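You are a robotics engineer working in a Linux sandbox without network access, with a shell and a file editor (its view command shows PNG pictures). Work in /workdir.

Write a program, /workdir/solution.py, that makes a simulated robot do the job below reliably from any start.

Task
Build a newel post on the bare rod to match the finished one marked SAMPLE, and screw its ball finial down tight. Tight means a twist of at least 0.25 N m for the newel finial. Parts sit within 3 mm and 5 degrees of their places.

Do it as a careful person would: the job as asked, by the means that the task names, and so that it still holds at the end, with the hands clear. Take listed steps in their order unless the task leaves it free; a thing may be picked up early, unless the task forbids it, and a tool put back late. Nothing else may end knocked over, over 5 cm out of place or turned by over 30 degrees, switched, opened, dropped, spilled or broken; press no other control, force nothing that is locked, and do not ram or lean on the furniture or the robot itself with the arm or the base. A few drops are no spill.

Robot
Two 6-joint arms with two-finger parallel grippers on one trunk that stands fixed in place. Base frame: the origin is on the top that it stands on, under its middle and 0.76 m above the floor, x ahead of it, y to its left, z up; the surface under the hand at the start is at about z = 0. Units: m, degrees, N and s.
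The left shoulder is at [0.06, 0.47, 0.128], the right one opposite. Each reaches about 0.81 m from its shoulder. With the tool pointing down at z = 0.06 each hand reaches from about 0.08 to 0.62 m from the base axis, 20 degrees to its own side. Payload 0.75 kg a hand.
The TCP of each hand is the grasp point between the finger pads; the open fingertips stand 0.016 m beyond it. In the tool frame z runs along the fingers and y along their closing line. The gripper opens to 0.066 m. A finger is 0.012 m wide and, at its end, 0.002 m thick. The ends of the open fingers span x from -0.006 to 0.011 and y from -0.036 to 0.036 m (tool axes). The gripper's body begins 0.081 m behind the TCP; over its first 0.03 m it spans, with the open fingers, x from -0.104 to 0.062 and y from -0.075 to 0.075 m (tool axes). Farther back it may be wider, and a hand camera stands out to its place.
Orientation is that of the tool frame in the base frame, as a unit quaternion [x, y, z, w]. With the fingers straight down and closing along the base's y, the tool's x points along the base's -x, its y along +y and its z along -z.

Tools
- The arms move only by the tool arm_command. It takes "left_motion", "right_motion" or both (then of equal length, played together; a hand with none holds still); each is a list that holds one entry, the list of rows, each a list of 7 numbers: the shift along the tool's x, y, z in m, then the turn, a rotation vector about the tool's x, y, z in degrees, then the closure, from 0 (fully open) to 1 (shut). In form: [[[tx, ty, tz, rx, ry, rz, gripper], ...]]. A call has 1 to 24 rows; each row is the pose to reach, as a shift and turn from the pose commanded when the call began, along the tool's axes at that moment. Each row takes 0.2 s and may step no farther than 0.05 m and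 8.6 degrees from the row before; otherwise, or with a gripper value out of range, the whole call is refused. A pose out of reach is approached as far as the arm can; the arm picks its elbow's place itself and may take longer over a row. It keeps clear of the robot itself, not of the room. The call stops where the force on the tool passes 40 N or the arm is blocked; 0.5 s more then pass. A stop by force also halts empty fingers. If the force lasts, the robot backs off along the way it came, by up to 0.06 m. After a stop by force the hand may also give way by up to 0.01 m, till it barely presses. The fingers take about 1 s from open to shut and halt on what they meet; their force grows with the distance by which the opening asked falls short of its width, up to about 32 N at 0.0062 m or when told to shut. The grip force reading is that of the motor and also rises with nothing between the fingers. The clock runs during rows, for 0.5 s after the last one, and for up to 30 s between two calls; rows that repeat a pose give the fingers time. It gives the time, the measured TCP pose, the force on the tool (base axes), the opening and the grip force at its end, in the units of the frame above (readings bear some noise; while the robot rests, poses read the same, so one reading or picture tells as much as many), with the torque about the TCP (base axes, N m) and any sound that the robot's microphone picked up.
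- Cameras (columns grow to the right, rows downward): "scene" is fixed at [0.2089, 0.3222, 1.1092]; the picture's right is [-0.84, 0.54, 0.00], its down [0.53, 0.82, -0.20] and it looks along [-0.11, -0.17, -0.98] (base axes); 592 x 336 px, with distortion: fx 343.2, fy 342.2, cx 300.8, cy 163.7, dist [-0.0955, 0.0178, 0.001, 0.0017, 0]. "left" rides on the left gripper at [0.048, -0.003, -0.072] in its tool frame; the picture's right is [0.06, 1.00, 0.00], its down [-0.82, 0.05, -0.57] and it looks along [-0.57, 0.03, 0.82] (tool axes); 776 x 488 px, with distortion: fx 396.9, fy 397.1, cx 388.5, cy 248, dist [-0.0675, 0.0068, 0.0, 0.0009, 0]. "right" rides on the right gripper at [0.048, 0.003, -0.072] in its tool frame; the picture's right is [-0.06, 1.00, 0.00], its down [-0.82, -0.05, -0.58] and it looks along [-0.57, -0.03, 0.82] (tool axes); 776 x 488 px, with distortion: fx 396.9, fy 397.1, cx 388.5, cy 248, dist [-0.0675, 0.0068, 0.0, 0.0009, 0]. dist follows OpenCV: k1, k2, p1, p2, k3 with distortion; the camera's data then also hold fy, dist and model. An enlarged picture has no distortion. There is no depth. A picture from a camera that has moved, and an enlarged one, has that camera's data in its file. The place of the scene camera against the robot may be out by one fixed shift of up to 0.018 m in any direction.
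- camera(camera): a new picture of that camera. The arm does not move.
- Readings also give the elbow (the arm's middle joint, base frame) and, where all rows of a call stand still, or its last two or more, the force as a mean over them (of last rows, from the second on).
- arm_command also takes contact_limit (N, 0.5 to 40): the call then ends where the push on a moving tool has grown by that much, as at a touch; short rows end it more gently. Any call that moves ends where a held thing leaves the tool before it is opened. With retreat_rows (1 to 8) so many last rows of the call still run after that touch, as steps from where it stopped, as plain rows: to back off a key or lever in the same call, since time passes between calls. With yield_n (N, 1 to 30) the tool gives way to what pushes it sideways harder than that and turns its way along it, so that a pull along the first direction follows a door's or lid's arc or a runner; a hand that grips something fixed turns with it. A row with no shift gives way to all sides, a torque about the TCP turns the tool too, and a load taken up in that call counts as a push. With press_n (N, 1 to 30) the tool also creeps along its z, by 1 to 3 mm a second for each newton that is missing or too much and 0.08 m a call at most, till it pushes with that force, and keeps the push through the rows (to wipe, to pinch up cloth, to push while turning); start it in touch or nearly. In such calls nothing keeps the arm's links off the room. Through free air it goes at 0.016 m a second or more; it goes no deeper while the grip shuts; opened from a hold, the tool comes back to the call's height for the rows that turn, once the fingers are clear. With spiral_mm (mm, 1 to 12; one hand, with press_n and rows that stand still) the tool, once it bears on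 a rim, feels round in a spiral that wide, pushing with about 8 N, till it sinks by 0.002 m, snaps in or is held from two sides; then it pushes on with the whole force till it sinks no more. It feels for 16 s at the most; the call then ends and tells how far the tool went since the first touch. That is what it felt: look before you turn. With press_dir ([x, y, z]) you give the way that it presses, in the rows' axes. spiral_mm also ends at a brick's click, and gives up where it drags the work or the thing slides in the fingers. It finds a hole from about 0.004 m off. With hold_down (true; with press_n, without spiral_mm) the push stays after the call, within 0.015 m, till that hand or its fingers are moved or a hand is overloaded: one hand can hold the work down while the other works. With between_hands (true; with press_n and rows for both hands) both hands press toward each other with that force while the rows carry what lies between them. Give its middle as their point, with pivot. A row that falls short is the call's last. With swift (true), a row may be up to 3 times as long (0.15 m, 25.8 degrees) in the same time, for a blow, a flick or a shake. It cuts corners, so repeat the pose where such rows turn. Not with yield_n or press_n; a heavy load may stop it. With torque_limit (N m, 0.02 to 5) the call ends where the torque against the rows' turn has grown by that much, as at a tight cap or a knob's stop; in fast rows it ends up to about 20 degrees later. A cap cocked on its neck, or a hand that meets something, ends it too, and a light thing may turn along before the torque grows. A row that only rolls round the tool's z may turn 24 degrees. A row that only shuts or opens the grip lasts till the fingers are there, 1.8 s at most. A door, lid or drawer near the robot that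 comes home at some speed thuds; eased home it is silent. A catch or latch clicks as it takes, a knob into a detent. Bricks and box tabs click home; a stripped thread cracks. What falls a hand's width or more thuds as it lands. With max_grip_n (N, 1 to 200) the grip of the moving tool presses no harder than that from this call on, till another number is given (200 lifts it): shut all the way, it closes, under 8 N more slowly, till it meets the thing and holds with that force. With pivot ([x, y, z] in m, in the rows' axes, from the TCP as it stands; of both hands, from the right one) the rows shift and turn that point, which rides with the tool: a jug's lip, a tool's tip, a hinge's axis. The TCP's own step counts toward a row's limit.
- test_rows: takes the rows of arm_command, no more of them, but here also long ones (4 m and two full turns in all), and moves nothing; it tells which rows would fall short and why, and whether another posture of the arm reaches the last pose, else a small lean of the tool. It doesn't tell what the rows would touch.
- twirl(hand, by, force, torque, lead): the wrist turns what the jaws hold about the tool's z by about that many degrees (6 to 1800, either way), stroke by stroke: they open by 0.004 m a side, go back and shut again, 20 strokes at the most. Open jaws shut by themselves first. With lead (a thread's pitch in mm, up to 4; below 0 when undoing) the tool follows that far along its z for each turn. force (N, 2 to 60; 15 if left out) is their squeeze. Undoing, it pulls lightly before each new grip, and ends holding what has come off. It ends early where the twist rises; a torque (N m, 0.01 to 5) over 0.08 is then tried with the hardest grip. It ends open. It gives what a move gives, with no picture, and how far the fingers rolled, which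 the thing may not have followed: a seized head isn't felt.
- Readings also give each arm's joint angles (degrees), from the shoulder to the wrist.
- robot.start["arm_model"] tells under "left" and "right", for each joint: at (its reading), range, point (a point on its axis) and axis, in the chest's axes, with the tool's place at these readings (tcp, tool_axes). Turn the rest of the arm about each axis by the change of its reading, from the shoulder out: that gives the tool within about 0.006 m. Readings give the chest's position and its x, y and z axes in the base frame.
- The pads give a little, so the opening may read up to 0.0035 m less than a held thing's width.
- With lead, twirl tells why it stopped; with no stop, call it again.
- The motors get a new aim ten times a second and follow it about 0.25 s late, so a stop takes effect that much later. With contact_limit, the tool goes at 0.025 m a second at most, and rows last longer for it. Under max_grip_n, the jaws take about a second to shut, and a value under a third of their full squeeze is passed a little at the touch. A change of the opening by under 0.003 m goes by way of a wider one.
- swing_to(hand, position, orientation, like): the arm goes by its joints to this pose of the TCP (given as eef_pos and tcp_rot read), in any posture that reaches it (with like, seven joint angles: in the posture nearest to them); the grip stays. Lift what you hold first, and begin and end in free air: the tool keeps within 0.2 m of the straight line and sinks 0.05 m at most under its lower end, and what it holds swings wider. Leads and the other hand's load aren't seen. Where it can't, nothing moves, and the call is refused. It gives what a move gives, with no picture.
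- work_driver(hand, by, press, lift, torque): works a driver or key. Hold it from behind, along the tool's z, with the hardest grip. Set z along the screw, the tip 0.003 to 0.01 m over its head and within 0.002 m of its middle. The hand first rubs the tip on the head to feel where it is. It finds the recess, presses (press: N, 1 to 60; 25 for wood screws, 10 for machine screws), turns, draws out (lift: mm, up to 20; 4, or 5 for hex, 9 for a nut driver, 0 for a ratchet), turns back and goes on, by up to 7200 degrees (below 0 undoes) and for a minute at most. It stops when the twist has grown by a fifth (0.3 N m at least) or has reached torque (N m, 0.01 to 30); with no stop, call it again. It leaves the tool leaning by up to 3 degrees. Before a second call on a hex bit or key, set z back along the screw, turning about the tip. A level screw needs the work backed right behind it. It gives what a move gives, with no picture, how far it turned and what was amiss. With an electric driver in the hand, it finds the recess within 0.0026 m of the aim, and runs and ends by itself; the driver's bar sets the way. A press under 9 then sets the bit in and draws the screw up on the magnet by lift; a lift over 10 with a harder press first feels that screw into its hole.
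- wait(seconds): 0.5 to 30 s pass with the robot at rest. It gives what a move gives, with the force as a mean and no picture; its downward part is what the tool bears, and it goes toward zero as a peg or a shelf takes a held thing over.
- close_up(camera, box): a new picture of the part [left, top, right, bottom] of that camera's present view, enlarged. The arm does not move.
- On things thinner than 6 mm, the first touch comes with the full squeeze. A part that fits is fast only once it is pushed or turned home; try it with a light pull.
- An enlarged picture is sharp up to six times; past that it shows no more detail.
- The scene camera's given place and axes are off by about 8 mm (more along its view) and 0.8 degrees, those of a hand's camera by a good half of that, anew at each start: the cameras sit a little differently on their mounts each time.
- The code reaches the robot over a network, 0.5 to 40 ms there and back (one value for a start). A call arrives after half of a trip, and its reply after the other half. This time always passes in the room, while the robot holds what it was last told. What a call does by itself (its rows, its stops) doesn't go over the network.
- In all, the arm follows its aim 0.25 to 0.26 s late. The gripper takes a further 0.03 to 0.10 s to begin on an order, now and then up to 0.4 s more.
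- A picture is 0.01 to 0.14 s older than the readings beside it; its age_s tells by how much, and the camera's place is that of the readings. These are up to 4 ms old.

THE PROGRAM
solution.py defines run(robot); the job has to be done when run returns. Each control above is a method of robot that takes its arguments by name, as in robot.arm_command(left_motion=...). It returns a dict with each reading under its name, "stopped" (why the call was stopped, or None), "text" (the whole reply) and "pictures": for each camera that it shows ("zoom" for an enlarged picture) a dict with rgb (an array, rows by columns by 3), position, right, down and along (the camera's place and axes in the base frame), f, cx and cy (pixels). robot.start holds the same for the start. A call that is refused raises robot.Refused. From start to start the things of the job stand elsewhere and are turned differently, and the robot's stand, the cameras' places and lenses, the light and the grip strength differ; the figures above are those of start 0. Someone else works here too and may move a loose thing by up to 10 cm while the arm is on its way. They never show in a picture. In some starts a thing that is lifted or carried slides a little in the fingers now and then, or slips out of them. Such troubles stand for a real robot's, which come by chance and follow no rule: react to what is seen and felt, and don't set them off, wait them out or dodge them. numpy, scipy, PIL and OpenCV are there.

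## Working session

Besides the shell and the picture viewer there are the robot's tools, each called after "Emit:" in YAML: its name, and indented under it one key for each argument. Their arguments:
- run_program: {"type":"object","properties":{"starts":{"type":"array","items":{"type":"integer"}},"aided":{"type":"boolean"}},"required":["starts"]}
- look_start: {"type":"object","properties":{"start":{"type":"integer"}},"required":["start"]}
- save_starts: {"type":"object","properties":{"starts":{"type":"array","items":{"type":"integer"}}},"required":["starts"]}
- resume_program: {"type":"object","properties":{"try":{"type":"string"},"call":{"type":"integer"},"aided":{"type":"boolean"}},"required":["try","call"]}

Start 0 reads:
t: 0.0
left_eef_pos: [0.3592, 0.4067, 0.3151]
left_tcp_rot: [0.0, 1.0, 0.001, -0.004]
left_contact_force: [-0.3, 0.1, 0.7]
left_moment: [0.02, -0.03, 0.0]
left_gripper_width: 0.0659
left_finger_force: 0.1
left_joint angles: [11.9, -7.7, 0.0, 81.9, 0.1, 106.3, 11.8]
left_elbow: [0.0779, 0.4648, 0.4322]
right_eef_pos: [0.3959, -0.47, 0.2047]
right_tcp_rot: [-0.002, 1.0, -0.002, -0.005]
right_contact_force: [0.8, 0.7, -0.8]
right_moment: [0.03, 0.0, 0.01]
right_gripper_width: 0.0661
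right_finger_force: 0.2
right_joint angles: [0.1, -3.9, 0.0, 99.0, -0.2, 85.4, -0.1]
right_elbow: [0.1021, -0.4687, 0.4308]
chest position: [0.0001, -0.0, 0.128]
chest axes: [[1.0, 0.0, 0.0], [0.0, 1.0, 0.0], [0.0, 0.0, 1.0]]
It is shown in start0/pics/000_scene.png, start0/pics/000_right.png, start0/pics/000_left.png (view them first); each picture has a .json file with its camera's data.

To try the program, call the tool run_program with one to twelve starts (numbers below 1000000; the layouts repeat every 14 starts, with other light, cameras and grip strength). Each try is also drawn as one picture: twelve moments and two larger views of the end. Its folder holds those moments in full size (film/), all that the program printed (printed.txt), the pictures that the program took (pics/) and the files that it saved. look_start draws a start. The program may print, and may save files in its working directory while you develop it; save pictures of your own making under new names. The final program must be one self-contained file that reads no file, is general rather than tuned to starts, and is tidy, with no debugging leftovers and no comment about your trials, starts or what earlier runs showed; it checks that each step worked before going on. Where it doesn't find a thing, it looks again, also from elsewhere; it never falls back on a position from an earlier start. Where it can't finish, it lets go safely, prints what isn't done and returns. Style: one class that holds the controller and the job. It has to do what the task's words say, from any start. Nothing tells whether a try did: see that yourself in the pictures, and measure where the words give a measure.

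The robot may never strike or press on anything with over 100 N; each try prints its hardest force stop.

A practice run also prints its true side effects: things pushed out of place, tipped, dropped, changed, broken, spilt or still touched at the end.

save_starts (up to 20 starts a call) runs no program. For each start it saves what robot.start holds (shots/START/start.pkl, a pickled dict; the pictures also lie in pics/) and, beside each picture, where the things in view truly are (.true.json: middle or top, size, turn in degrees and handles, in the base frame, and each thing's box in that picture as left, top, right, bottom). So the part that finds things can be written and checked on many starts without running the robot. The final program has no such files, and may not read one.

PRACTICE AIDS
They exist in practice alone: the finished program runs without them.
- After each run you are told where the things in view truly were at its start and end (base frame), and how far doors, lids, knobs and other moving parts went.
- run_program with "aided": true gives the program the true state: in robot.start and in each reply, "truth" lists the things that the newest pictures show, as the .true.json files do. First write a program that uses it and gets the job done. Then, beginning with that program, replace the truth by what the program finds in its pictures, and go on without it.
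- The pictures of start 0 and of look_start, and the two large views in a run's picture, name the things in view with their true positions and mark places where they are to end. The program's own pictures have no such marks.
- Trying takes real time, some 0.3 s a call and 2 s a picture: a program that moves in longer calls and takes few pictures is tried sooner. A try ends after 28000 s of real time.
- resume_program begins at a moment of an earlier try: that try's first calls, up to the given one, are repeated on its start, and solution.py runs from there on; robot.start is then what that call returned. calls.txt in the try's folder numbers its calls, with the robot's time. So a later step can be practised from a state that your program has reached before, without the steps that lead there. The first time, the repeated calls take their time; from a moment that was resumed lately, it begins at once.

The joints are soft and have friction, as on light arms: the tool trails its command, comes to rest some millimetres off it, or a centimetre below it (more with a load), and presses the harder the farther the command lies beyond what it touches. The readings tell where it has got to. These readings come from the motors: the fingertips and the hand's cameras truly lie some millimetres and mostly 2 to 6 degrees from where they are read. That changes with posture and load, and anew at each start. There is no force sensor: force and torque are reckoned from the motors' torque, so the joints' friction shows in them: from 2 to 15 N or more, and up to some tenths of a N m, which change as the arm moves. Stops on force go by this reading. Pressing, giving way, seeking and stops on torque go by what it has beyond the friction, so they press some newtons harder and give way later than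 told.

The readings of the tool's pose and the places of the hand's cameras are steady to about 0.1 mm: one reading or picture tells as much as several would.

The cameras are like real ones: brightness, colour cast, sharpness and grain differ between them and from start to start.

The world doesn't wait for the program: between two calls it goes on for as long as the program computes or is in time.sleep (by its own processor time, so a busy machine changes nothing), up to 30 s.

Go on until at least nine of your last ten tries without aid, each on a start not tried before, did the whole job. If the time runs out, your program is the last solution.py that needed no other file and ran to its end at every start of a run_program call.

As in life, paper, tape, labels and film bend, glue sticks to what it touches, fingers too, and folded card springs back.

```bash
cd /workdir; ls -laR . | head -50; cat start0/pics/*.json; nproc; free -g; python3 -c "import cv2, scipy, numpy; print(cv2.__version__, scipy.__version__, numpy.__version__)"
```

```text
.:
total 16
drwxr-xr-x  4 agent agent 4096 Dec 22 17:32 .
drwxr-xr-x 22 root  root  4096 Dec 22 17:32 ..
drwxr-xr-x  2 agent agent 4096 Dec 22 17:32 pics
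drwxr-xr-x  3 agent agent 4096 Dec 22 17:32 start0

./pics:
total 8
drwxr-xr-x 2 agent agent 4096 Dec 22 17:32 .
drwxr-xr-x 4 agent agent 4096 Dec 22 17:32 ..

./start0:
total 12
drwxr-xr-x 3 agent agent 4096 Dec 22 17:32 .
drwxr-xr-x 4 agent agent 4096 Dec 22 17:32 ..
drwxr-xr-x 2 agent agent 4096 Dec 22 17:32 pics

./start0/pics:
total 1248
drwxr-xr-x 2 agent agent   4096 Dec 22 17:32 .
drwxr-xr-x 3 agent agent   4096 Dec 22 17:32 ..
-rw-r--r-- 1 agent agent    270 Jan  1  1970 000_left.json
-rw-r--r-- 1 agent agent 491090 Jan  1  1970 000_left.png
-rw-r--r-- 1 agent agent    273 Jan  1  1970 000_right.json
-rw-r--r-- 1 agent agent 436799 Jan  1  1970 000_right.png
-rw-r--r-- 1 agent agent    275 Jan  1  1970 000_scene.json
-rw-r--r-- 1 agent agent 326781 Jan  1  1970 000_scene.png
{"position": [0.3128, 0.4027, 0.3869], "right": [-0.0612, 0.9981, 0.0028], "down": [0.8225, 0.0489, 0.5667], "along": [0.5654, 0.037, -0.824], "f": 396.9, "cx": 388.5, "cy": 248.0, "fy": 397.1, "dist": [-0.0675, 0.0068, 0.0, 0.0009, 0], "model": "radial", "age_s": 0.05}{"position": [0.349, -0.4674, 0.277], "right": [0.0544, 0.9985, -0.0024], "down": [0.8233, -0.0435, 0.566], "along": [0.5651, -0.0328, -0.8244], "f": 396.9, "cx": 388.5, "cy": 248.0, "fy": 397.1, "dist": [-0.0675, 0.0068, 0.0, 0.0009, 0], "model": "radial", "age_s": 0.036}{"position": [0.2089, 0.3222, 1.1092], "right": [-0.8412, 0.5407, 0.0], "down": [0.5294, 0.8236, -0.2035], "along": [-0.1101, -0.1712, -0.9791], "f": 343.2, "cx": 300.8, "cy": 163.7, "fy": 342.2, "dist": [-0.0955, 0.0178, 0.001, 0.0017, 0], "model": "radial", "age_s": 0.098}2
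               total        used        free      shared  buff/cache   available
Mem:               3           0           3           0           0           3
Swap:              0           0           0
4.12.0 1.16.1 2.3.5
```

View /workdir/start0/pics/000_scene.png

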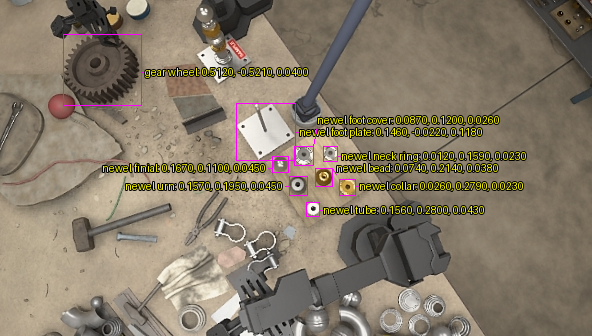

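View /workdir/start0/pics/000_right.png

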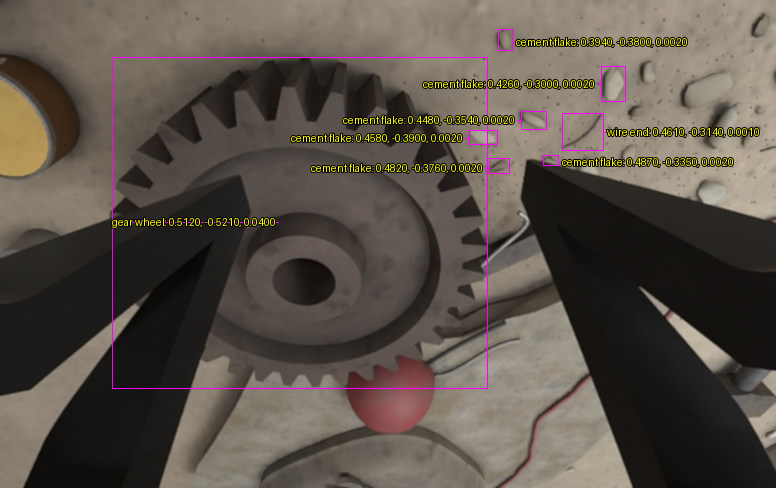

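View /workdir/start0/pics/000_left.png

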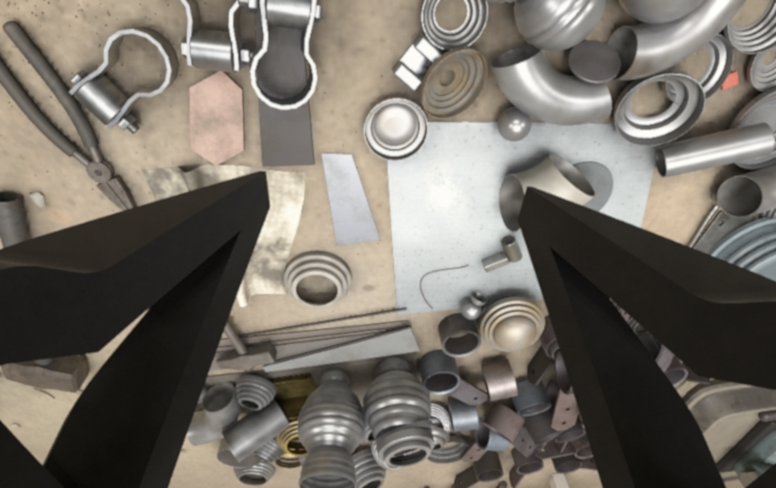

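Emit:
save_starts:
  starts: [0,1,2,3,4,5,6,7,8,9,10,11,12,13]

```text
shots/0: start.pkl, pics/000_scene.true.json, pics/000_right.true.json, pics/000_left.true.json
shots/1: start.pkl, pics/000_scene.true.json, pics/000_right.true.json, pics/000_left.true.json
shots/2: start.pkl, pics/000_scene.true.json, pics/000_right.true.json, pics/000_left.true.json
shots/3: start.pkl, pics/000_scene.true.json, pics/000_right.true.json, pics/000_left.true.json
shots/4: start.pkl, pics/000_scene.true.json, pics/000_right.true.json, pics/000_left.true.json
shots/5: start.pkl, pics/000_scene.true.json, pics/000_right.true.json, pics/000_left.true.json
shots/6: start.pkl, pics/000_scene.true.json, pics/000_right.true.json, pics/000_left.true.json
shots/7: start.pkl, pics/000_scene.true.json, pics/000_right.true.json, pics/000_left.true.json
shots/8: start.pkl, pics/000_scene.true.json, pics/000_right.true.json, pics/000_left.true.json
shots/9: start.pkl, pics/000_scene.true.json, pics/000_right.true.json, pics/000_left.true.json
shots/10: start.pkl, pics/000_scene.true.json, pics/000_right.true.json, pics/000_left.true.json
shots/11: start.pkl, pics/000_scene.true.json, pics/000_right.true.json, pics/000_left.true.json
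shots/12: start.pkl, pics/000_scene.true.json, pics/000_right.true.json, pics/000_left.true.json
shots/13: start.pkl, pics/000_scene.true.json, pics/000_right.true.json, pics/000_left.true.json
```

Emit:
look_start:
  start: 1

```text
t: 0.0
left_eef_pos: [0.2632, 0.4047, 0.2954]
left_tcp_rot: [0.0, 1.0, 0.002, -0.003]
left_contact_force: [-0.5, 0.1, 0.3]
left_moment: [0.0, 0.04, -0.01]
left_gripper_width: 0.0659
left_finger_force: 0.1
left_joint angles: [17.8, -25.8, 0.0, 102.1, 0.0, 104.1, 17.8]
left_elbow: [-0.0143, 0.4935, 0.4266]
right_eef_pos: [0.3957, -0.4699, 0.2041]
right_tcp_rot: [0.001, 1.0, 0.001, -0.005]
right_contact_force: [0.2, -0.2, -0.8]
right_moment: [-0.01, -0.04, 0.0]
right_gripper_width: 0.0661
right_finger_force: 0.0
right_joint angles: [0.0, -3.8, 0.0, 99.1, 0.1, 85.4, 0.0]
right_elbow: [0.0975, -0.4693, 0.4312]
chest position: [0.0001, -0.0001, 0.128]
chest axes: [[1.0, 0.0, 0.0], [0.0, 1.0, 0.0], [0.0, 0.0, 1.0]]
pictures: runs/002_start1/pics/000_scene.png, runs/002_start1/pics/000_right.png, runs/002_start1/pics/000_left.png
```

```bash
cd /workdir; ls -R shots/0 runs; cat shots/0/pics/000_scene.true.json; echo; python3 -c "
import pickle
d=pickle.load(open('shots/0/start.pkl','rb'))
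for k,v in d.items():
    if k=='pictures':
        for c,p in v.items(): print(c,{a:(b.shape if hasattr(b,'shape') else b) for a,b in p.items()})
    else: print(k,':',v)
"
```

```text
runs:
002_start1

runs/002_start1:
pics

runs/002_start1/pics:
000_left.json
000_left.png
000_right.json
000_right.png
000_scene.json
000_scene.png

shots/0:
pics
start.pkl

shots/0/pics:
000_left.json
000_left.png
000_left.true.json
000_right.json
000_right.png
000_right.true.json
000_scene.json
000_scene.png
000_scene.true.json
{"time_s": 0.0, "things": [{"name": "newel foot plate", "centre": [0.146, -0.022, 0.118], "size": [0.14, 0.14, 0.237], "yaw": -89.0, "tilt": 0, "foot_top_z": [0.0, 0.237], "box": [236, 103, 295, 160]}, {"name": "newel foot cover", "centre": [0.087, 0.12, 0.026], "size": [0.06, 0.06, 0.022], "yaw": -90.0, "tilt": 0, "foot_top_z": [0.015, 0.037], "box": [294, 146, 313, 165]}, {"name": "newel tube", "centre": [0.156, 0.28, 0.043], "size": [0.038, 0.038, 0.055], "yaw": -90.0, "tilt": 0, "foot_top_z": [0.015, 0.07], "box": [306, 202, 319, 216]}, {"name": "newel collar", "centre": [0.026, 0.279, 0.023], "size": [0.051, 0.051, 0.016], "yaw": -90.0, "tilt": 0, "foot_top_z": [0.015, 0.031], "box": [339, 179, 355, 195]}, {"name": "newel urn", "centre": [0.157, 0.195, 0.045], "size": [0.058, 0.058, 0.06], "yaw": -90.0, "tilt": 0, "foot_top_z": [0.015, 0.075], "box": [289, 176, 307, 195]}, {"name": "newel bead", "centre": [0.074, 0.214, 0.038], "size": [0.053, 0.053, 0.046], "yaw": -90.0, "tilt": 0, "foot_top_z": [0.015, 0.061], "box": [315, 168, 332, 186]}, {"name": "newel neck ring", "centre": [0.012, 0.159, 0.023], "size": [0.044, 0.044, 0.016], "yaw": -90.0, "tilt": 0, "foot_top_z": [0.015, 0.031], "box": [323, 146, 337, 161]}, {"name": "newel finial", "centre": [0.167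, 0.11, 0.045], "size": [0.047, 0.046, 0.059], "yaw": -90.0, "tilt": 0, "foot_top_z": [0.015, 0.074], "box": [272, 156, 288, 172]}, {"name": "gear wheel", "centre": [0.512, -0.521, 0.04], "size": [0.236, 0.236, 0.08], "yaw": -90.0, "tilt": 0, "foot_top_z": [0.0, 0.08], "box": [63, 34, 141, 105]}, {"name": "cement flake", "centre": [0.394, -0.38, 0.002], "size": [0.013, 0.008, 0.004], "yaw": 29.0, "tilt": 0, "foot_top_z": [0.0, 0.004]}, {"name": "cement flake", "centre": [0.458, -0.39, 0.002], "size": [0.021, 0.01, 0.003], "yaw": 71.0, "tilt": 0, "foot_top_z": [0.0, 0.003]}, {"name": "cement flake", "centre": [0.448, -0.354, 0.002], "size": [0.023, 0.011, 0.004], "yaw": 48.0, "tilt": 0, "foot_top_z": [0.0, 0.004]}, {"name": "cement flake", "centre": [0.482, -0.376, 0.002], "size": [0.015, 0.008, 0.003], "yaw": -57.0, "tilt": 0, "foot_top_z": [0.0, 0.003]}, {"name": "cement flake", "centre": [0.487, -0.335, 0.002], "size": [0.021, 0.012, 0.004], "yaw": 35.0, "tilt": 0, "foot_top_z": [0.0, 0.004]}, {"name": "wire end", "centre": [0.461, -0.314, 0.001], "size": [0.035, 0.007, 0.002], "yaw": -47.0, "tilt": 0, "foot_top_z": [0.0, 0.002]}, {"name": "cement flake", "centre": [0.426, -0.3, 0.002], "size": [0.023, 0.014, 0.004], "yaw": 13.0, "tilt": 0, "foot_top_z": [0.0, 0.004]}]}
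stopped : None
text : t: 0.0
left_eef_pos: [0.3592, 0.4067, 0.3151]
left_tcp_rot: [0.0, 1.0, 0.001, -0.004]
left_contact_force: [-0.3, 0.1, 0.7]
left_moment: [0.02, -0.03, 0.0]
left_gripper_width: 0.0659
left_finger_force: 0.1
left_joint angles: [11.9, -7.7, 0.0, 81.9, 0.1, 106.3, 11.8]
left_elbow: [0.0779, 0.4648, 0.4322]
right_eef_pos: [0.3959, -0.47, 0.2047]
right_tcp_rot: [-0.002, 1.0, -0.002, -0.005]
right_contact_force: [0.8, 0.7, -0.8]
right_moment: [0.03, 0.0, 0.01]
right_gripper_width: 0.0661
right_finger_force: 0.2
right_joint angles: [0.1, -3.9, 0.0, 99.0, -0.2, 85.4, -0.1]
right_elbow: [0.1021, -0.4687, 0.4308]
chest position: [0.0001, -0.0, 0.128]
chest axes: [[1.0, 0.0, 0.0], [0.0, 1.0, 0.0], [0.0, 0.0, 1.0]]
t : 0.0
left_eef_pos : [0.3592, 0.4067, 0.3151]
left_tcp_rot : [0.0, 1.0, 0.001, -0.004]
left_contact_force : [-0.3, 0.1, 0.7]
left_moment : [0.02, -0.03, 0.0]
left_gripper_width : 0.0659
left_finger_force : 0.1
left_joint angles : [11.9, -7.7, 0.0, 81.9, 0.1, 106.3, 11.8]
left_elbow : [0.0779, 0.4648, 0.4322]
right_eef_pos : [0.3959, -0.47, 0.2047]
right_tcp_rot : [-0.002, 1.0, -0.002, -0.005]
right_contact_force : [0.8, 0.7, -0.8]
right_moment : [0.03, 0.0, 0.01]
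right_gripper_width : 0.0661
right_finger_force : 0.2
right_joint angles : [0.1, -3.9, 0.0, 99.0, -0.2, 85.4, -0.1]
right_elbow : [0.1021, -0.4687, 0.4308]
chest position : [0.0001, -0.0, 0.128]
chest axes : [[1.0, 0.0, 0.0], [0.0, 1.0, 0.0], [0.0, 0.0, 1.0]]
scene {'position': (3,), 'right': (3,), 'down': (3,), 'along': (3,), 'f': 343.2, 'cx': 300.8, 'cy': 163.7, 'fy': 342.2, 'dist': (5,), 'model': 'radial', 'age_s': 0.098, 'rgb': (336, 592, 3)}
right {'position': (3,), 'right': (3,), 'down': (3,), 'along': (3,), 'f': 396.9, 'cx': 388.5, 'cy': 248.0, 'fy': 397.1, 'dist': (5,), 'model': 'radial', 'age_s': 0.036, 'rgb': (488, 776, 3)}
left {'position': (3,), 'right': (3,), 'down': (3,), 'along': (3,), 'f': 396.9, 'cx': 388.5, 'cy': 248.0, 'fy': 397.1, 'dist': (5,), 'model': 'radial', 'age_s': 0.05, 'rgb': (488, 776, 3)}
arm_model : {'left': {'at': [11.91, -7.69, 0.0, 81.9, 0.06, 106.34, 11.84], 'range': [[-175.0, 175.0], [-104.0, 70.0], [0.0, 0.0], [2.0, 178.0], [-175.0, 175.0], [-105.0, 126.0], [-175.0, 175.0]], 'point': [[0.06, 0.47, -0.048], [0.06, 0.47, 0.0], [0.06, 0.47, 0.0], [0.0785, 0.4661, 0.3053], [0.2668, 0.4264, 0.3597], [0.3609, 0.4065, 0.387], [0.3599, 0.4066, 0.2822]], 'axis': [[0.0, 0.0, -1.0], [0.2064, 0.9785, 0.0], [0.0, 0.0, 0.0], [0.2064, 0.9785, 0.0], [-0.9415, 0.1986, -0.2722], [0.2066, 0.9784, -0.001], [0.0096, -0.001, 1.0]], 'slides': [False, False, False, False, False, False, False], 'tcp': [0.3591, 0.4067, 0.1872], 'tool_axes': [[-1.0, 0.0006, 0.0088], [0.0006, 1.0, 0.001], [-0.0088, 0.001, -1.0]]}, 'right': {'at': [0.08, -3.9, 0.0, 99.05, -0.17, 85.45, -0.15], 'range': [[-175.0, 175.0], [-104.0, 70.0], [0.0, 0.0], [2.0, 178.0], [-175.0, 175.0], [-105.0, 126.0], [-175.0, 175.0]], 'point': [[0.06, -0.47, -0.048], [0.06, -0.47, 0.0], [0.06, -0.47,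 0.0], [0.099, -0.4699, 0.3034], [0.2982, -0.4697, 0.2854], [0.3978, -0.4695, 0.2765], [0.3967, -0.4699, 0.1717]], 'axis': [[0.0, 0.0, 1.0], [-0.0014, 1.0, 0.0], [0.0, 0.0, 0.0], [-0.0014, 1.0, 0.0], [0.996, 0.0014, -0.0897], [-0.0016, 1.0, -0.0029], [-0.0104, -0.003, -0.9999]], 'slides': [False, False, False, False, False, False, False], 'tcp': [0.3958, -0.4701, 0.0767], 'tool_axes': [[-0.9999, -0.0033, 0.0096], [-0.0034, 1.0, -0.0029], [-0.0096, -0.003, -0.9999]]}}
```

View /workdir/runs/002_start1/pics/000_scene.png

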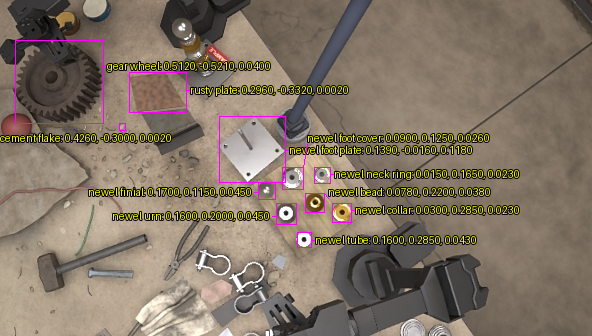

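```bash
cd /workdir; python3 -c "
import json,pickle
for s in range(14):
    t=json.load(open(f'shots/{s}/pics/000_scene.true.json'))
    d=pickle.load(open(f'shots/{s}/start.pkl','rb'))
    print('start',s,d['left_eef_pos'],d['right_eef_pos'],d['pictures']['scene']['position'],d['pictures']['scene']['f'], d['chest position'])
    for x in t['things']:
        if 'newel' in x['name'] or 'sample' in x['name'].lower() or 'board' in x['name']: print('   ',x['name'],x['centre'],x['size'],x['yaw'],x['tilt'],x['foot_top_z'], {k:v for k,v in x.items() if k not in ('name','centre','size','yaw','tilt','foot_top_z','box')})
    print('    other', set(x['name'] for x in t['things'] if 'newel' not in x['name']))
"
python3 -c "
import pickle,numpy as np,cv2
ims=[pickle.load(open(f'/workdir/shots/{s}/start.pkl','rb'))['pictures']['scene']['rgb'] for s in range(14)]
ims.append(ims[0]*0)
m=np.vstack([np.hstack(ims[i:i+3]) for i in range(0,15,3)])
cv2.imwrite('/workdir/m_scene.png',m[:,:,::-1])
"
```

```text
start 0 [0.3592, 0.4067, 0.3151] [0.3959, -0.47, 0.2047] [0.2089 0.3222 1.1092] 343.2 [0.0001, -0.0, 0.128]
    newel foot plate [0.146, -0.022, 0.118] [0.14, 0.14, 0.237] -89.0 0 [0.0, 0.237] {}
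    newel foot cover [0.087, 0.12, 0.026] [0.06, 0.06, 0.022] -90.0 0 [0.015, 0.037] {}
    newel tube [0.156, 0.28, 0.043] [0.038, 0.038, 0.055] -90.0 0 [0.015, 0.07] {}
    newel collar [0.026, 0.279, 0.023] [0.051, 0.051, 0.016] -90.0 0 [0.015, 0.031] {}
    newel urn [0.157, 0.195, 0.045] [0.058, 0.058, 0.06] -90.0 0 [0.015, 0.075] {}
    newel bead [0.074, 0.214, 0.038] [0.053, 0.053, 0.046] -90.0 0 [0.015, 0.061] {}
    newel neck ring [0.012, 0.159, 0.023] [0.044, 0.044, 0.016] -90.0 0 [0.015, 0.031] {}
    newel finial [0.167, 0.11, 0.045] [0.047, 0.046, 0.059] -90.0 0 [0.015, 0.074] {}
    other {'gear wheel', 'cement flake', 'wire end'}
start 1 [0.2632, 0.4047, 0.2954] [0.3957, -0.4699, 0.2041] [0.1428 0.241  1.1384] 395.0 [0.0001, -0.0001, 0.128]
    newel foot plate [0.139, -0.016, 0.118] [0.14, 0.14, 0.237] -84.0 0 [0.0, 0.237] {}
    newel foot cover [0.09, 0.125, 0.026] [0.06, 0.06, 0.022] -90.0 0 [0.015, 0.037] {}
    newel tube [0.16, 0.285, 0.043] [0.038, 0.038, 0.055] -90.0 0 [0.015, 0.07] {}
    newel collar [0.03, 0.285, 0.023] [0.051, 0.051, 0.016] -90.0 0 [0.015, 0.031] {}
    newel urn [0.16, 0.2, 0.045] [0.058, 0.058, 0.06] -90.0 0 [0.015, 0.075] {}
    newel bead [0.078, 0.22, 0.038] [0.053, 0.053, 0.046] -90.0 0 [0.015, 0.061] {}
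    newel neck ring [0.015, 0.165, 0.023] [0.044, 0.044, 0.016] -90.0 0 [0.015, 0.031] {}
    newel finial [0.17, 0.115, 0.045] [0.047, 0.046, 0.059] -90.0 0 [0.015, 0.074] {}
    other {'gear wheel', 'cement flake', 'wire end', 'rusty plate'}
start 2 [0.3093, 0.4145, 0.2773] [0.3959, -0.4698, 0.2042] [0.0315 0.4384 1.4478] 411.9 [0.0002, -0.0001, 0.1279]
    newel foot plate [0.133, -0.022, 0.118] [0.14, 0.14, 0.237] -90.0 0 [0.0, 0.237] {}
    newel foot cover [0.081, 0.135, 0.026] [0.06, 0.06, 0.022] -88.0 0 [0.015, 0.037] {}
    newel tube [0.147, 0.296, 0.043] [0.038, 0.038, 0.055] -88.0 0 [0.015, 0.07] {}
    newel collar [0.017, 0.293, 0.023] [0.051, 0.051, 0.016] -88.0 0 [0.015, 0.031] {}
    newel urn [0.149, 0.211, 0.045] [0.058, 0.058, 0.06] -88.0 0 [0.015, 0.075] {}
    newel bead [0.067, 0.229, 0.038] [0.053, 0.053, 0.046] -88.0 0 [0.015, 0.061] {}
    newel neck ring [0.005, 0.173, 0.023] [0.044, 0.044, 0.016] -88.0 0 [0.015, 0.031] {}
    newel finial [0.161, 0.127, 0.045] [0.047, 0.046, 0.059] -88.0 0 [0.015, 0.074] {}
    other {'gear wheel', 'cement flake', 'wire end'}
start 3 [0.3468, 0.3669, 0.2466] [0.3962, -0.4697, 0.2048] [0.2197 0.299  1.1326] 427.3 [0.0001, -0.0001, 0.1281]
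    newel foot plate [0.139, -0.037, 0.118] [0.14, 0.14, 0.237] -95.0 0 [0.0, 0.237] {}
    newel foot cover [0.09, 0.13, 0.026] [0.06, 0.06, 0.022] -81.0 0 [0.015, 0.037] {}
    newel tube [0.133, 0.299, 0.043] [0.038, 0.038, 0.055] -81.0 0 [0.015, 0.07] {}
    newel collar [0.005, 0.279, 0.023] [0.051, 0.051, 0.016] -81.0 0 [0.015, 0.031] {}
    newel urn [0.147, 0.216, 0.045] [0.058, 0.058, 0.06] -81.0 0 [0.015, 0.075] {}
    newel bead [0.063, 0.222, 0.038] [0.053, 0.053, 0.046] -81.0 0 [0.015, 0.061] {}
    newel neck ring [0.01, 0.158, 0.023] [0.044, 0.044, 0.016] -81.0 0 [0.015, 0.031] {}
    newel finial [0.171, 0.133, 0.045] [0.047, 0.046, 0.059] -81.0 0 [0.015, 0.074] {}
    other {'gear wheel', 'cement flake', 'gate clamp', 'clamp nut'}
start 4 [0.3983, 0.4302, 0.2737] [0.3958, -0.4694, 0.2045] [0.4836 0.233  1.1017] 427.3 [-0.0001, 0.0, 0.1282]
    newel foot plate [0.132, -0.032, 0.118] [0.14, 0.14, 0.237] -88.0 0 [0.0, 0.237] {}
    newel foot cover [0.095, 0.136, 0.026] [0.06, 0.06, 0.022] -83.0 0 [0.015, 0.037] {}
    newel tube [0.143, 0.303, 0.043] [0.038, 0.038, 0.055] -83.0 0 [0.015, 0.07] {}
    newel collar [0.014, 0.286, 0.023] [0.051, 0.051, 0.016] -83.0 0 [0.015, 0.031] {}
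    newel urn [0.154, 0.219, 0.045] [0.058, 0.058, 0.06] -83.0 0 [0.015, 0.075] {}
    newel bead [0.07, 0.228, 0.038] [0.053, 0.053, 0.046] -83.0 0 [0.015, 0.061] {}
    newel neck ring [0.015, 0.166, 0.023] [0.044, 0.044, 0.016] -83.0 0 [0.015, 0.031] {}
    newel finial [0.175, 0.136, 0.045] [0.047, 0.046, 0.059] -83.0 0 [0.015, 0.074] {}
    other {'gear wheel', 'cement flake', 'wire end', 'stained base cover'}
start 5 [0.2638, 0.381, 0.328] [0.3957, -0.4695, 0.2049] [-0.3089  0.2698  0.9804] 427.3 [0.0, -0.0, 0.128]
    newel foot plate [0.156, -0.011, 0.118] [0.14, 0.14, 0.237] -90.0 0 [0.0, 0.237] {}
    newel foot cover [0.09, 0.125, 0.026] [0.06, 0.06, 0.022] -90.0 0 [0.015, 0.037] {}
    newel tube [0.16, 0.285, 0.043] [0.038, 0.038, 0.055] -90.0 0 [0.015, 0.07] {}
    newel collar [0.03, 0.285, 0.023] [0.051, 0.051, 0.016] -90.0 0 [0.015, 0.031] {}
    newel urn [0.16, 0.2, 0.045] [0.058, 0.058, 0.06] -90.0 0 [0.015, 0.075] {}
    newel bead [0.078, 0.22, 0.038] [0.053, 0.053, 0.046] -90.0 0 [0.015, 0.061] {}
    newel neck ring [0.015, 0.165, 0.023] [0.044, 0.044, 0.016] -90.0 0 [0.015, 0.031] {}
    newel finial [0.17, 0.115, 0.045] [0.047, 0.046, 0.059] -90.0 0 [0.015, 0.074] {}
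    other {'gear wheel', 'cement flake', 'wire end', 'rusty plate'}
start 6 [0.2828, 0.3089, 0.3471] [0.3963, -0.4701, 0.2044] [0.24   0.291  1.1195] 359.7 [0.0, -0.0002, 0.1281]
    newel foot plate [0.148, -0.023, 0.118] [0.14, 0.14, 0.237] -98.0 0 [0.0, 0.237] {}
    newel foot cover [0.079, 0.126, 0.026] [0.06, 0.06, 0.022] -91.0 0 [0.015, 0.037] {}
    newel tube [0.151, 0.285, 0.043] [0.038, 0.038, 0.055] -91.0 0 [0.015, 0.07] {}
    newel collar [0.021, 0.287, 0.023] [0.051, 0.051, 0.016] -91.0 0 [0.015, 0.031] {}
    newel urn [0.15, 0.2, 0.045] [0.058, 0.058, 0.06] -91.0 0 [0.015, 0.075] {}
    newel bead [0.069, 0.221, 0.038] [0.053, 0.053, 0.046] -91.0 0 [0.015, 0.061] {}
    newel neck ring [0.005, 0.167, 0.023] [0.044, 0.044, 0.016] -91.0 0 [0.015, 0.031] {}
    newel finial [0.159, 0.115, 0.045] [0.047, 0.046, 0.059] -91.0 0 [0.015, 0.074] {}
    other {'gear wheel', 'cement flake', 'wire end', 'rusty plate'}
start 7 [0.2901, 0.3911, 0.2927] [0.3958, -0.47, 0.2043] [0.0718 0.2356 1.1256] 348.8 [0.0003, 0.0, 0.1279]
    newel foot plate [0.156, -0.025, 0.118] [0.14, 0.14, 0.237] -99.0 0 [0.0, 0.237] {}
    newel foot cover [0.098, 0.123, 0.026] [0.06, 0.06, 0.022] -89.0 0 [0.015, 0.037] {}
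    newel tube [0.164, 0.285, 0.043] [0.038, 0.038, 0.055] -89.0 0 [0.015, 0.07] {}
    newel collar [0.034, 0.282, 0.023] [0.051, 0.051, 0.016] -89.0 0 [0.015, 0.031] {}
    newel urn [0.166, 0.2, 0.045] [0.058, 0.058, 0.06] -89.0 0 [0.015, 0.075] {}
    newel bead [0.084, 0.218, 0.038] [0.053, 0.053, 0.046] -89.0 0 [0.015, 0.061] {}
    newel neck ring [0.022, 0.161, 0.023] [0.044, 0.044, 0.016] -89.0 0 [0.015, 0.031] {}
    newel finial [0.179, 0.115, 0.045] [0.047, 0.046, 0.059] -89.0 0 [0.015, 0.074] {}
    other {'gear wheel', 'cement flake', 'wire end', 'rusty plate'}
start 8 [0.2859, 0.4283, 0.2885] [0.3958, -0.4702, 0.2045] [0.1735 0.2585 1.129 ] 367.9 [-0.0002, -0.0001, 0.1281]
    newel foot plate [0.133, -0.03, 0.118] [0.14, 0.14, 0.237] -94.0 0 [0.0, 0.237] {}
    newel foot cover [0.077, 0.119, 0.026] [0.06, 0.06, 0.022] -89.0 0 [0.015, 0.037] {}
    newel tube [0.144, 0.28, 0.043] [0.038, 0.038, 0.055] -89.0 0 [0.015, 0.07] {}
    newel collar [0.014, 0.277, 0.023] [0.051, 0.051, 0.016] -89.0 0 [0.015, 0.031] {}
    newel urn [0.146, 0.195, 0.045] [0.058, 0.058, 0.06] -89.0 0 [0.015, 0.075] {}
    newel bead [0.063, 0.213, 0.038] [0.053, 0.053, 0.046] -89.0 0 [0.015, 0.061] {}
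    newel neck ring [0.001, 0.157, 0.023] [0.044, 0.044, 0.016] -89.0 0 [0.015, 0.031] {}
    newel finial [0.157, 0.11, 0.045] [0.047, 0.046, 0.059] -89.0 0 [0.015, 0.074] {}
    other {'gear wheel', 'cement flake', 'wire end'}
start 9 [0.3349, 0.4693, 0.3196] [0.3961, -0.4697, 0.2044] [0.1883 0.2595 1.1223] 358.4 [0.0, -0.0001, 0.128]
    newel foot plate [0.158, -0.03, 0.118] [0.14, 0.14, 0.237] -100.0 0 [0.0, 0.237] {}
    newel foot cover [0.1, 0.122, 0.026] [0.06, 0.06, 0.022] -90.0 0 [0.015, 0.037] {}
    newel tube [0.169, 0.283, 0.043] [0.038, 0.038, 0.055] -90.0 0 [0.015, 0.07] {}
    newel collar [0.039, 0.282, 0.023] [0.051, 0.051, 0.016] -90.0 0 [0.015, 0.031] {}
    newel urn [0.17, 0.198, 0.045] [0.058, 0.058, 0.06] -90.0 0 [0.015, 0.075] {}
    newel bead [0.088, 0.217, 0.038] [0.053, 0.053, 0.046] -90.0 0 [0.015, 0.061] {}
    newel neck ring [0.025, 0.162, 0.023] [0.044, 0.044, 0.016] -90.0 0 [0.015, 0.031] {}
    newel finial [0.18, 0.113, 0.045] [0.047, 0.046, 0.059] -90.0 0 [0.015, 0.074] {}
    other {'gear wheel', 'cement flake', 'wire end', 'rusty plate'}
start 10 [0.3176, 0.4434, 0.351] [0.3955, -0.4699, 0.2049] [0.0889 0.3135 1.1175] 334.2 [0.0001, 0.0001, 0.128]
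    newel foot plate [0.145, -0.024, 0.118] [0.14, 0.14, 0.237] -98.0 0 [0.0, 0.237] {}
    newel foot cover [0.093, 0.134, 0.026] [0.06, 0.06, 0.022] -86.0 0 [0.015, 0.037] {}
    newel tube [0.153, 0.298, 0.043] [0.038, 0.038, 0.055] -86.0 0 [0.015, 0.07] {}
    newel collar [0.024, 0.29, 0.023] [0.051, 0.051, 0.016] -86.0 0 [0.015, 0.031] {}
    newel urn [0.159, 0.214, 0.045] [0.058, 0.058, 0.06] -86.0 0 [0.015, 0.075] {}
    newel bead [0.076, 0.228, 0.038] [0.053, 0.053, 0.046] -86.0 0 [0.015, 0.061] {}
    newel neck ring [0.016, 0.169, 0.023] [0.044, 0.044, 0.016] -86.0 0 [0.015, 0.031] {}
    newel finial [0.174, 0.129, 0.045] [0.047, 0.046, 0.059] -86.0 0 [0.015, 0.074] {}
    other {'gear wheel', 'cement flake', 'wire end', 'rusty plate'}
start 11 [0.3311, 0.4051, 0.3173] [0.3956, -0.47, 0.2043] [0.3999 0.3022 1.0859] 427.3 [-0.0, -0.0, 0.128]
    newel foot plate [0.143, -0.031, 0.118] [0.14, 0.14, 0.237] -89.0 0 [0.0, 0.237] {}
    newel foot cover [0.094, 0.112, 0.026] [0.06, 0.06, 0.022] -90.0 0 [0.015, 0.037] {}
    newel tube [0.165, 0.271, 0.043] [0.038, 0.038, 0.055] -90.0 0 [0.015, 0.07] {}
    newel collar [0.035, 0.272, 0.023] [0.051, 0.051, 0.016] -90.0 0 [0.015, 0.031] {}
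    newel urn [0.165, 0.186, 0.045] [0.058, 0.058, 0.06] -90.0 0 [0.015, 0.075] {}
    newel bead [0.083, 0.207, 0.038] [0.053, 0.053, 0.046] -90.0 0 [0.015, 0.061] {}
    newel neck ring [0.019, 0.152, 0.023] [0.044, 0.044, 0.016] -90.0 0 [0.015, 0.031] {}
    newel finial [0.174, 0.101, 0.045] [0.047, 0.046, 0.059] -90.0 0 [0.015, 0.074] {}
    other {'gear wheel', 'cement flake', 'wire end'}
start 12 [0.3527, 0.4063, 0.2728] [0.3959, -0.4699, 0.2045] [0.0425 0.3216 1.1022] 353.1 [-0.0001, 0.0, 0.1279]
    newel foot plate [0.136, -0.019, 0.118] [0.14, 0.14, 0.237] -93.0 0 [0.0, 0.237] {}
    newel foot cover [0.087, 0.124, 0.026] [0.06, 0.06, 0.022] -88.0 0 [0.015, 0.037] {}
    newel tube [0.152, 0.286, 0.043] [0.038, 0.038, 0.055] -88.0 0 [0.015, 0.07] {}
    newel collar [0.022, 0.282, 0.023] [0.051, 0.051, 0.016] -88.0 0 [0.015, 0.031] {}
    newel urn [0.155, 0.201, 0.045] [0.058, 0.058, 0.06] -88.0 0 [0.015, 0.075] {}
    newel bead [0.072, 0.219, 0.038] [0.053, 0.053, 0.046] -88.0 0 [0.015, 0.061] {}
    newel neck ring [0.011, 0.162, 0.023] [0.044, 0.044, 0.016] -88.0 0 [0.015, 0.031] {}
    newel finial [0.167, 0.116, 0.045] [0.047, 0.046, 0.059] -88.0 0 [0.015, 0.074] {}
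    other {'gear wheel', 'cement flake', 'gate clamp', 'clamp nut'}
start 13 [0.3203, 0.4667, 0.2826] [0.3959, -0.4697, 0.2041] [0.4165 0.351  1.4519] 427.3 [0.0001, -0.0, 0.128]
    newel foot plate [0.147, -0.018, 0.118] [0.14, 0.14, 0.237] -86.0 0 [0.0, 0.237] {}
    newel foot cover [0.078, 0.131, 0.026] [0.06, 0.06, 0.022] -89.0 0 [0.015, 0.037] {}
    newel tube [0.145, 0.292, 0.043] [0.038, 0.038, 0.055] -89.0 0 [0.015, 0.07] {}
    newel collar [0.015, 0.29, 0.023] [0.051, 0.051, 0.016] -89.0 0 [0.015, 0.031] {}
    newel urn [0.147, 0.207, 0.045] [0.058, 0.058, 0.06] -89.0 0 [0.015, 0.075] {}
    newel bead [0.065, 0.225, 0.038] [0.053, 0.053, 0.046] -89.0 0 [0.015, 0.061] {}
    newel neck ring [0.003, 0.169, 0.023] [0.044, 0.044, 0.016] -89.0 0 [0.015, 0.031] {}
    newel finial [0.159, 0.122, 0.045] [0.047, 0.046, 0.059] -89.0 0 [0.015, 0.074] {}
    other {'gear wheel', 'cement flake', 'wire end', 'ball finial'}
```

View /workdir/m_scene.png

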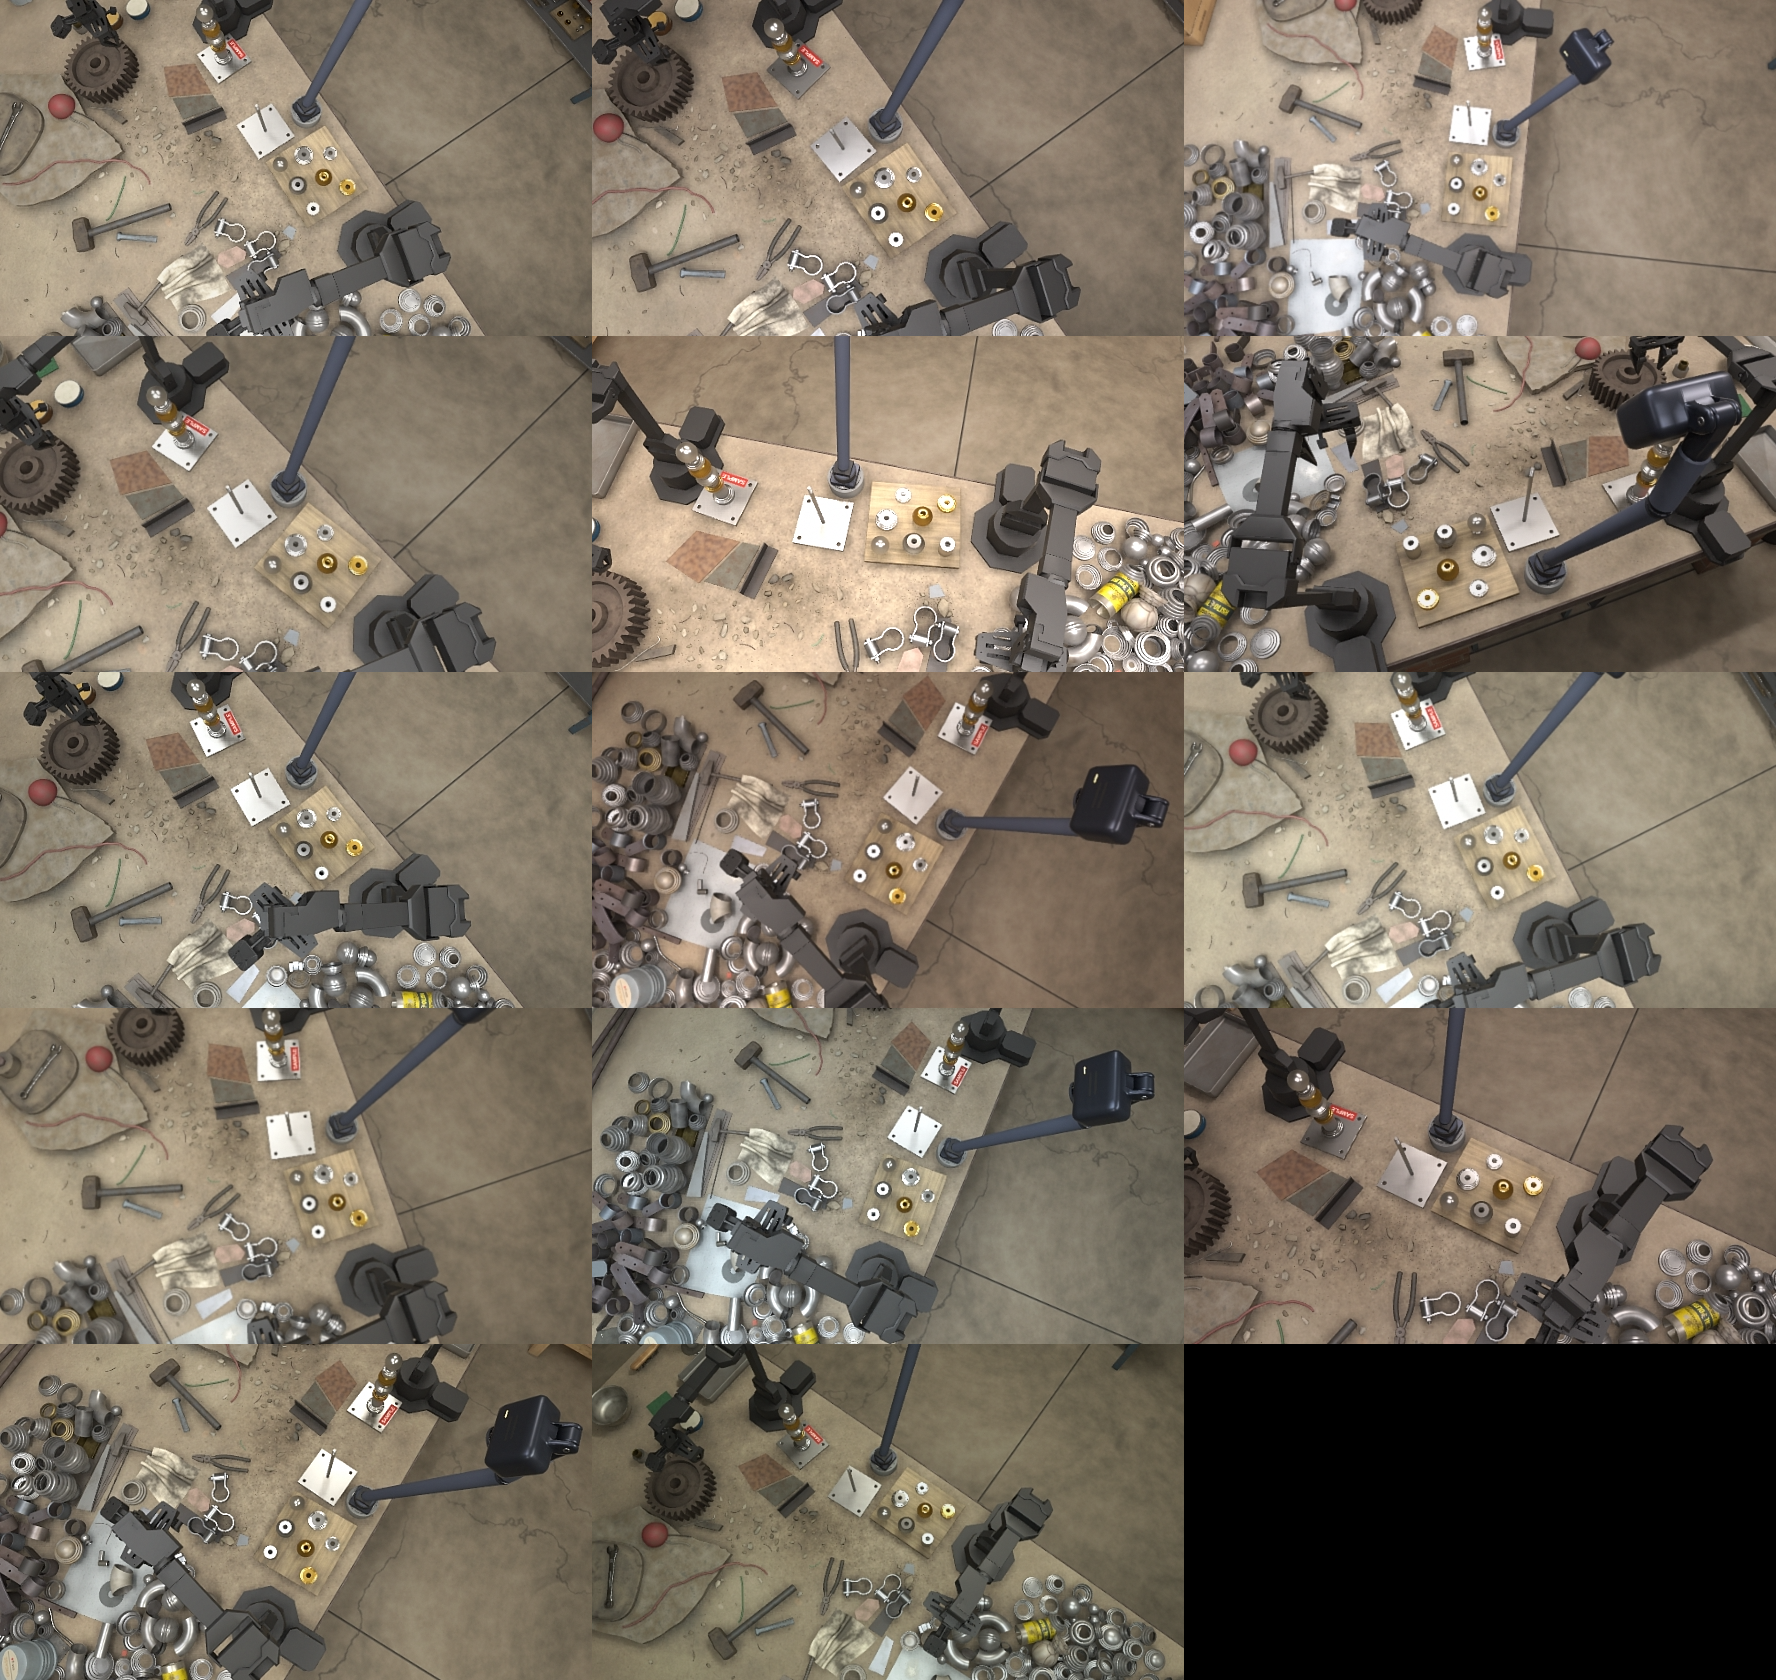

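```bash
cd /workdir; cat > solution.py <<'EOF'
import numpy as np, cv2
def proj(p, X):
    d=np.array(X)-p['position']
    c=np.array([d@p['right'],d@p['down'],d@p['along']])
    x,y=c[0]/c[2],c[1]/c[2]
    k=p['dist']; r2=x*x+y*y; s=1+k[0]*r2+k[1]*r2*r2
    return np.array([p['f']*x*s+p['cx'],p['fy']*y*s+p['cy']])
def run(robot):
    p=robot.start['pictures']['scene']
    print([m for m in dir(robot) if not m.startswith('_')])
    for X,h in (((0.13,-0.28,0.15),50),((0.14,-0.02,0.1),50),((0.09,0.2,0.03),55)):
        u,v=proj(p,X)
        r=robot.close_up(camera='scene',box=[int(max(u-h,0)),int(max(v-h,0)),int(u+h),int(v+h)])
        print(r['text']); print({k:(v.shape if k=='rgb' else v) for k,v in r['pictures']['zoom'].items()})
EOF
```

```text
(no output)
```

Emit:
run_program:
  starts: [4]
  aided: true

```text
start 4: the program ran to its end; ended at 0 s after 3 calls; force stops 0; side effects: none; picture: runs/003_start4/film.png
truly, at the start (base frame, m): newel foot plate middle [0.132, -0.032, 0.118], turned -88.0 degrees; newel foot cover middle [0.095, 0.136, 0.026], turned -83.0 degrees; newel tube middle [0.143, 0.303, 0.043], turned -83.0 degrees; newel collar middle [0.014, 0.286, 0.023], turned -83.0 degrees; newel urn middle [0.154, 0.219, 0.045], turned -83.0 degrees; newel bead middle [0.07, 0.228, 0.038], turned -83.0 degrees; newel neck ring middle [0.015, 0.166, 0.023], turned -83.0 degrees; newel finial middle [0.175, 0.136, 0.045], turned -83.0 degrees; gear wheel middle [0.512, -0.521, 0.04], turned -90.0 degrees; cement flake middle [0.394, -0.38, 0.002], turned 29.0 degrees; cement flake middle [0.458, -0.39, 0.002], turned 71.0 degrees; cement flake middle [0.448, -0.354, 0.002], turned 48.0 degrees; cement flake middle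 [0.482, -0.376, 0.002], turned -57.0 degrees; cement flake middle [0.487, -0.335, 0.002], turned 35.0 degrees; stained base cover middle [0.394, 0.487, 0.014], turned -32.0 degrees; wire end middle [0.461, -0.314, 0.001], turned -47.0 degrees
truly, at the end (base frame, m): newel foot plate middle [0.132, -0.032, 0.118], turned -88.0 degrees; newel foot cover middle [0.095, 0.136, 0.026], turned -83.0 degrees; newel tube middle [0.143, 0.303, 0.043], turned -83.0 degrees; newel collar middle [0.014, 0.286, 0.023], turned -83.0 degrees; newel urn middle [0.154, 0.219, 0.045], turned -83.0 degrees; newel bead middle [0.07, 0.228, 0.038], turned -83.0 degrees; newel neck ring middle [0.015, 0.166, 0.023], turned -83.0 degrees; newel finial middle [0.175, 0.136, 0.045], turned -83.0 degrees; gear wheel middle [0.512, -0.521, 0.04], turned -90.0 degrees; cement flake middle [0.394, -0.38, 0.002], turned 29.0 degrees; cement flake middle [0.458, -0.39, 0.002], turned 71.0 degrees; cement flake middle [0.448, -0.354, 0.002], turned 48.0 degrees; cement flake middle [0.482, -0.376, 0.002], turned -57.0 degrees; cement flake middle [0.487, -0.335, 0.002], turned 35.0 degrees; stained base cover middle [0.394, 0.487, 0.014], turned -32.0 degrees; wire end middle [0.461, -0.314, 0.001], turned -47.0 degrees
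['Refused', 'start']
3.24 times; it has an f, cx and cy of its own
{'position': array([0.4836, 0.233 , 1.1017]), 'right': array([-0.2077,  0.9782,  0.    ]), 'down': array([ 0.8991,  0.1909, -0.394 ]), 'along': array([-0.3854, -0.0818, -0.9191]), 'f': 1382.8, 'cx': 865.4, 'cy': 223.7, 'age_s': 0.092, 'rgb': (335, 592, 3)}
3.30 times; it has an f, cx and cy of its own
{'position': array([0.4836, 0.233 , 1.1017]), 'right': array([-0.2077,  0.9782,  0.    ]), 'down': array([ 0.8991,  0.1909, -0.394 ]), 'along': array([-0.3854, -0.0818, -0.9191]), 'f': 1410.8, 'cx': 532.0, 'cy': 119.4, 'age_s': 0.065, 'rgb': (335, 592, 3)}
3.02 times; it has an f, cx and cy of its own
{'position': array([0.4836, 0.233 , 1.1017]), 'right': array([-0.2077,  0.9782,  0.    ]), 'down': array([ 0.8991,  0.1909, -0.394 ]), 'along': array([-0.3854, -0.0818, -0.9191]), 'f': 1290.7, 'cx': 240.6, 'cy': 99.3, 'age_s': 0.072, 'rgb': (335, 592, 3)}
```

```bash
cd /workdir; ls -R runs/003_start4; cat runs/003_start4/calls.txt; python3 -c "
import cv2,glob,numpy as np
f=sorted(glob.glob('runs/003_start4/pics/*zoom*.png'))
m=np.vstack([cv2.resize(cv2.imread(x),None,fx=1.6,fy=1.6,interpolation=cv2.INTER_CUBIC) for x in f]); cv2.imwrite('v.png',m)"
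```

```text
runs/003_start4:
calls.txt
film
film.png
pics
printed.txt
solution.py

runs/003_start4/film:
00_0s.png
01_0s.png
02_0s.png
03_0s.png
04_0s.png
05_0s.png
06_0s.png
07_0s.png
08_0s.png
09_0s.png
10_0s.png
11_0s.png

runs/003_start4/pics:
000_left.json
000_left.png
000_right.json
000_right.png
000_scene.json
000_scene.png
001_zoom.json
001_zoom.png
002_zoom.json
002_zoom.png
003_zoom.json
003_zoom.png
1 0.1 s close_up
2 0.1 s close_up
3 0.1 s close_up
```

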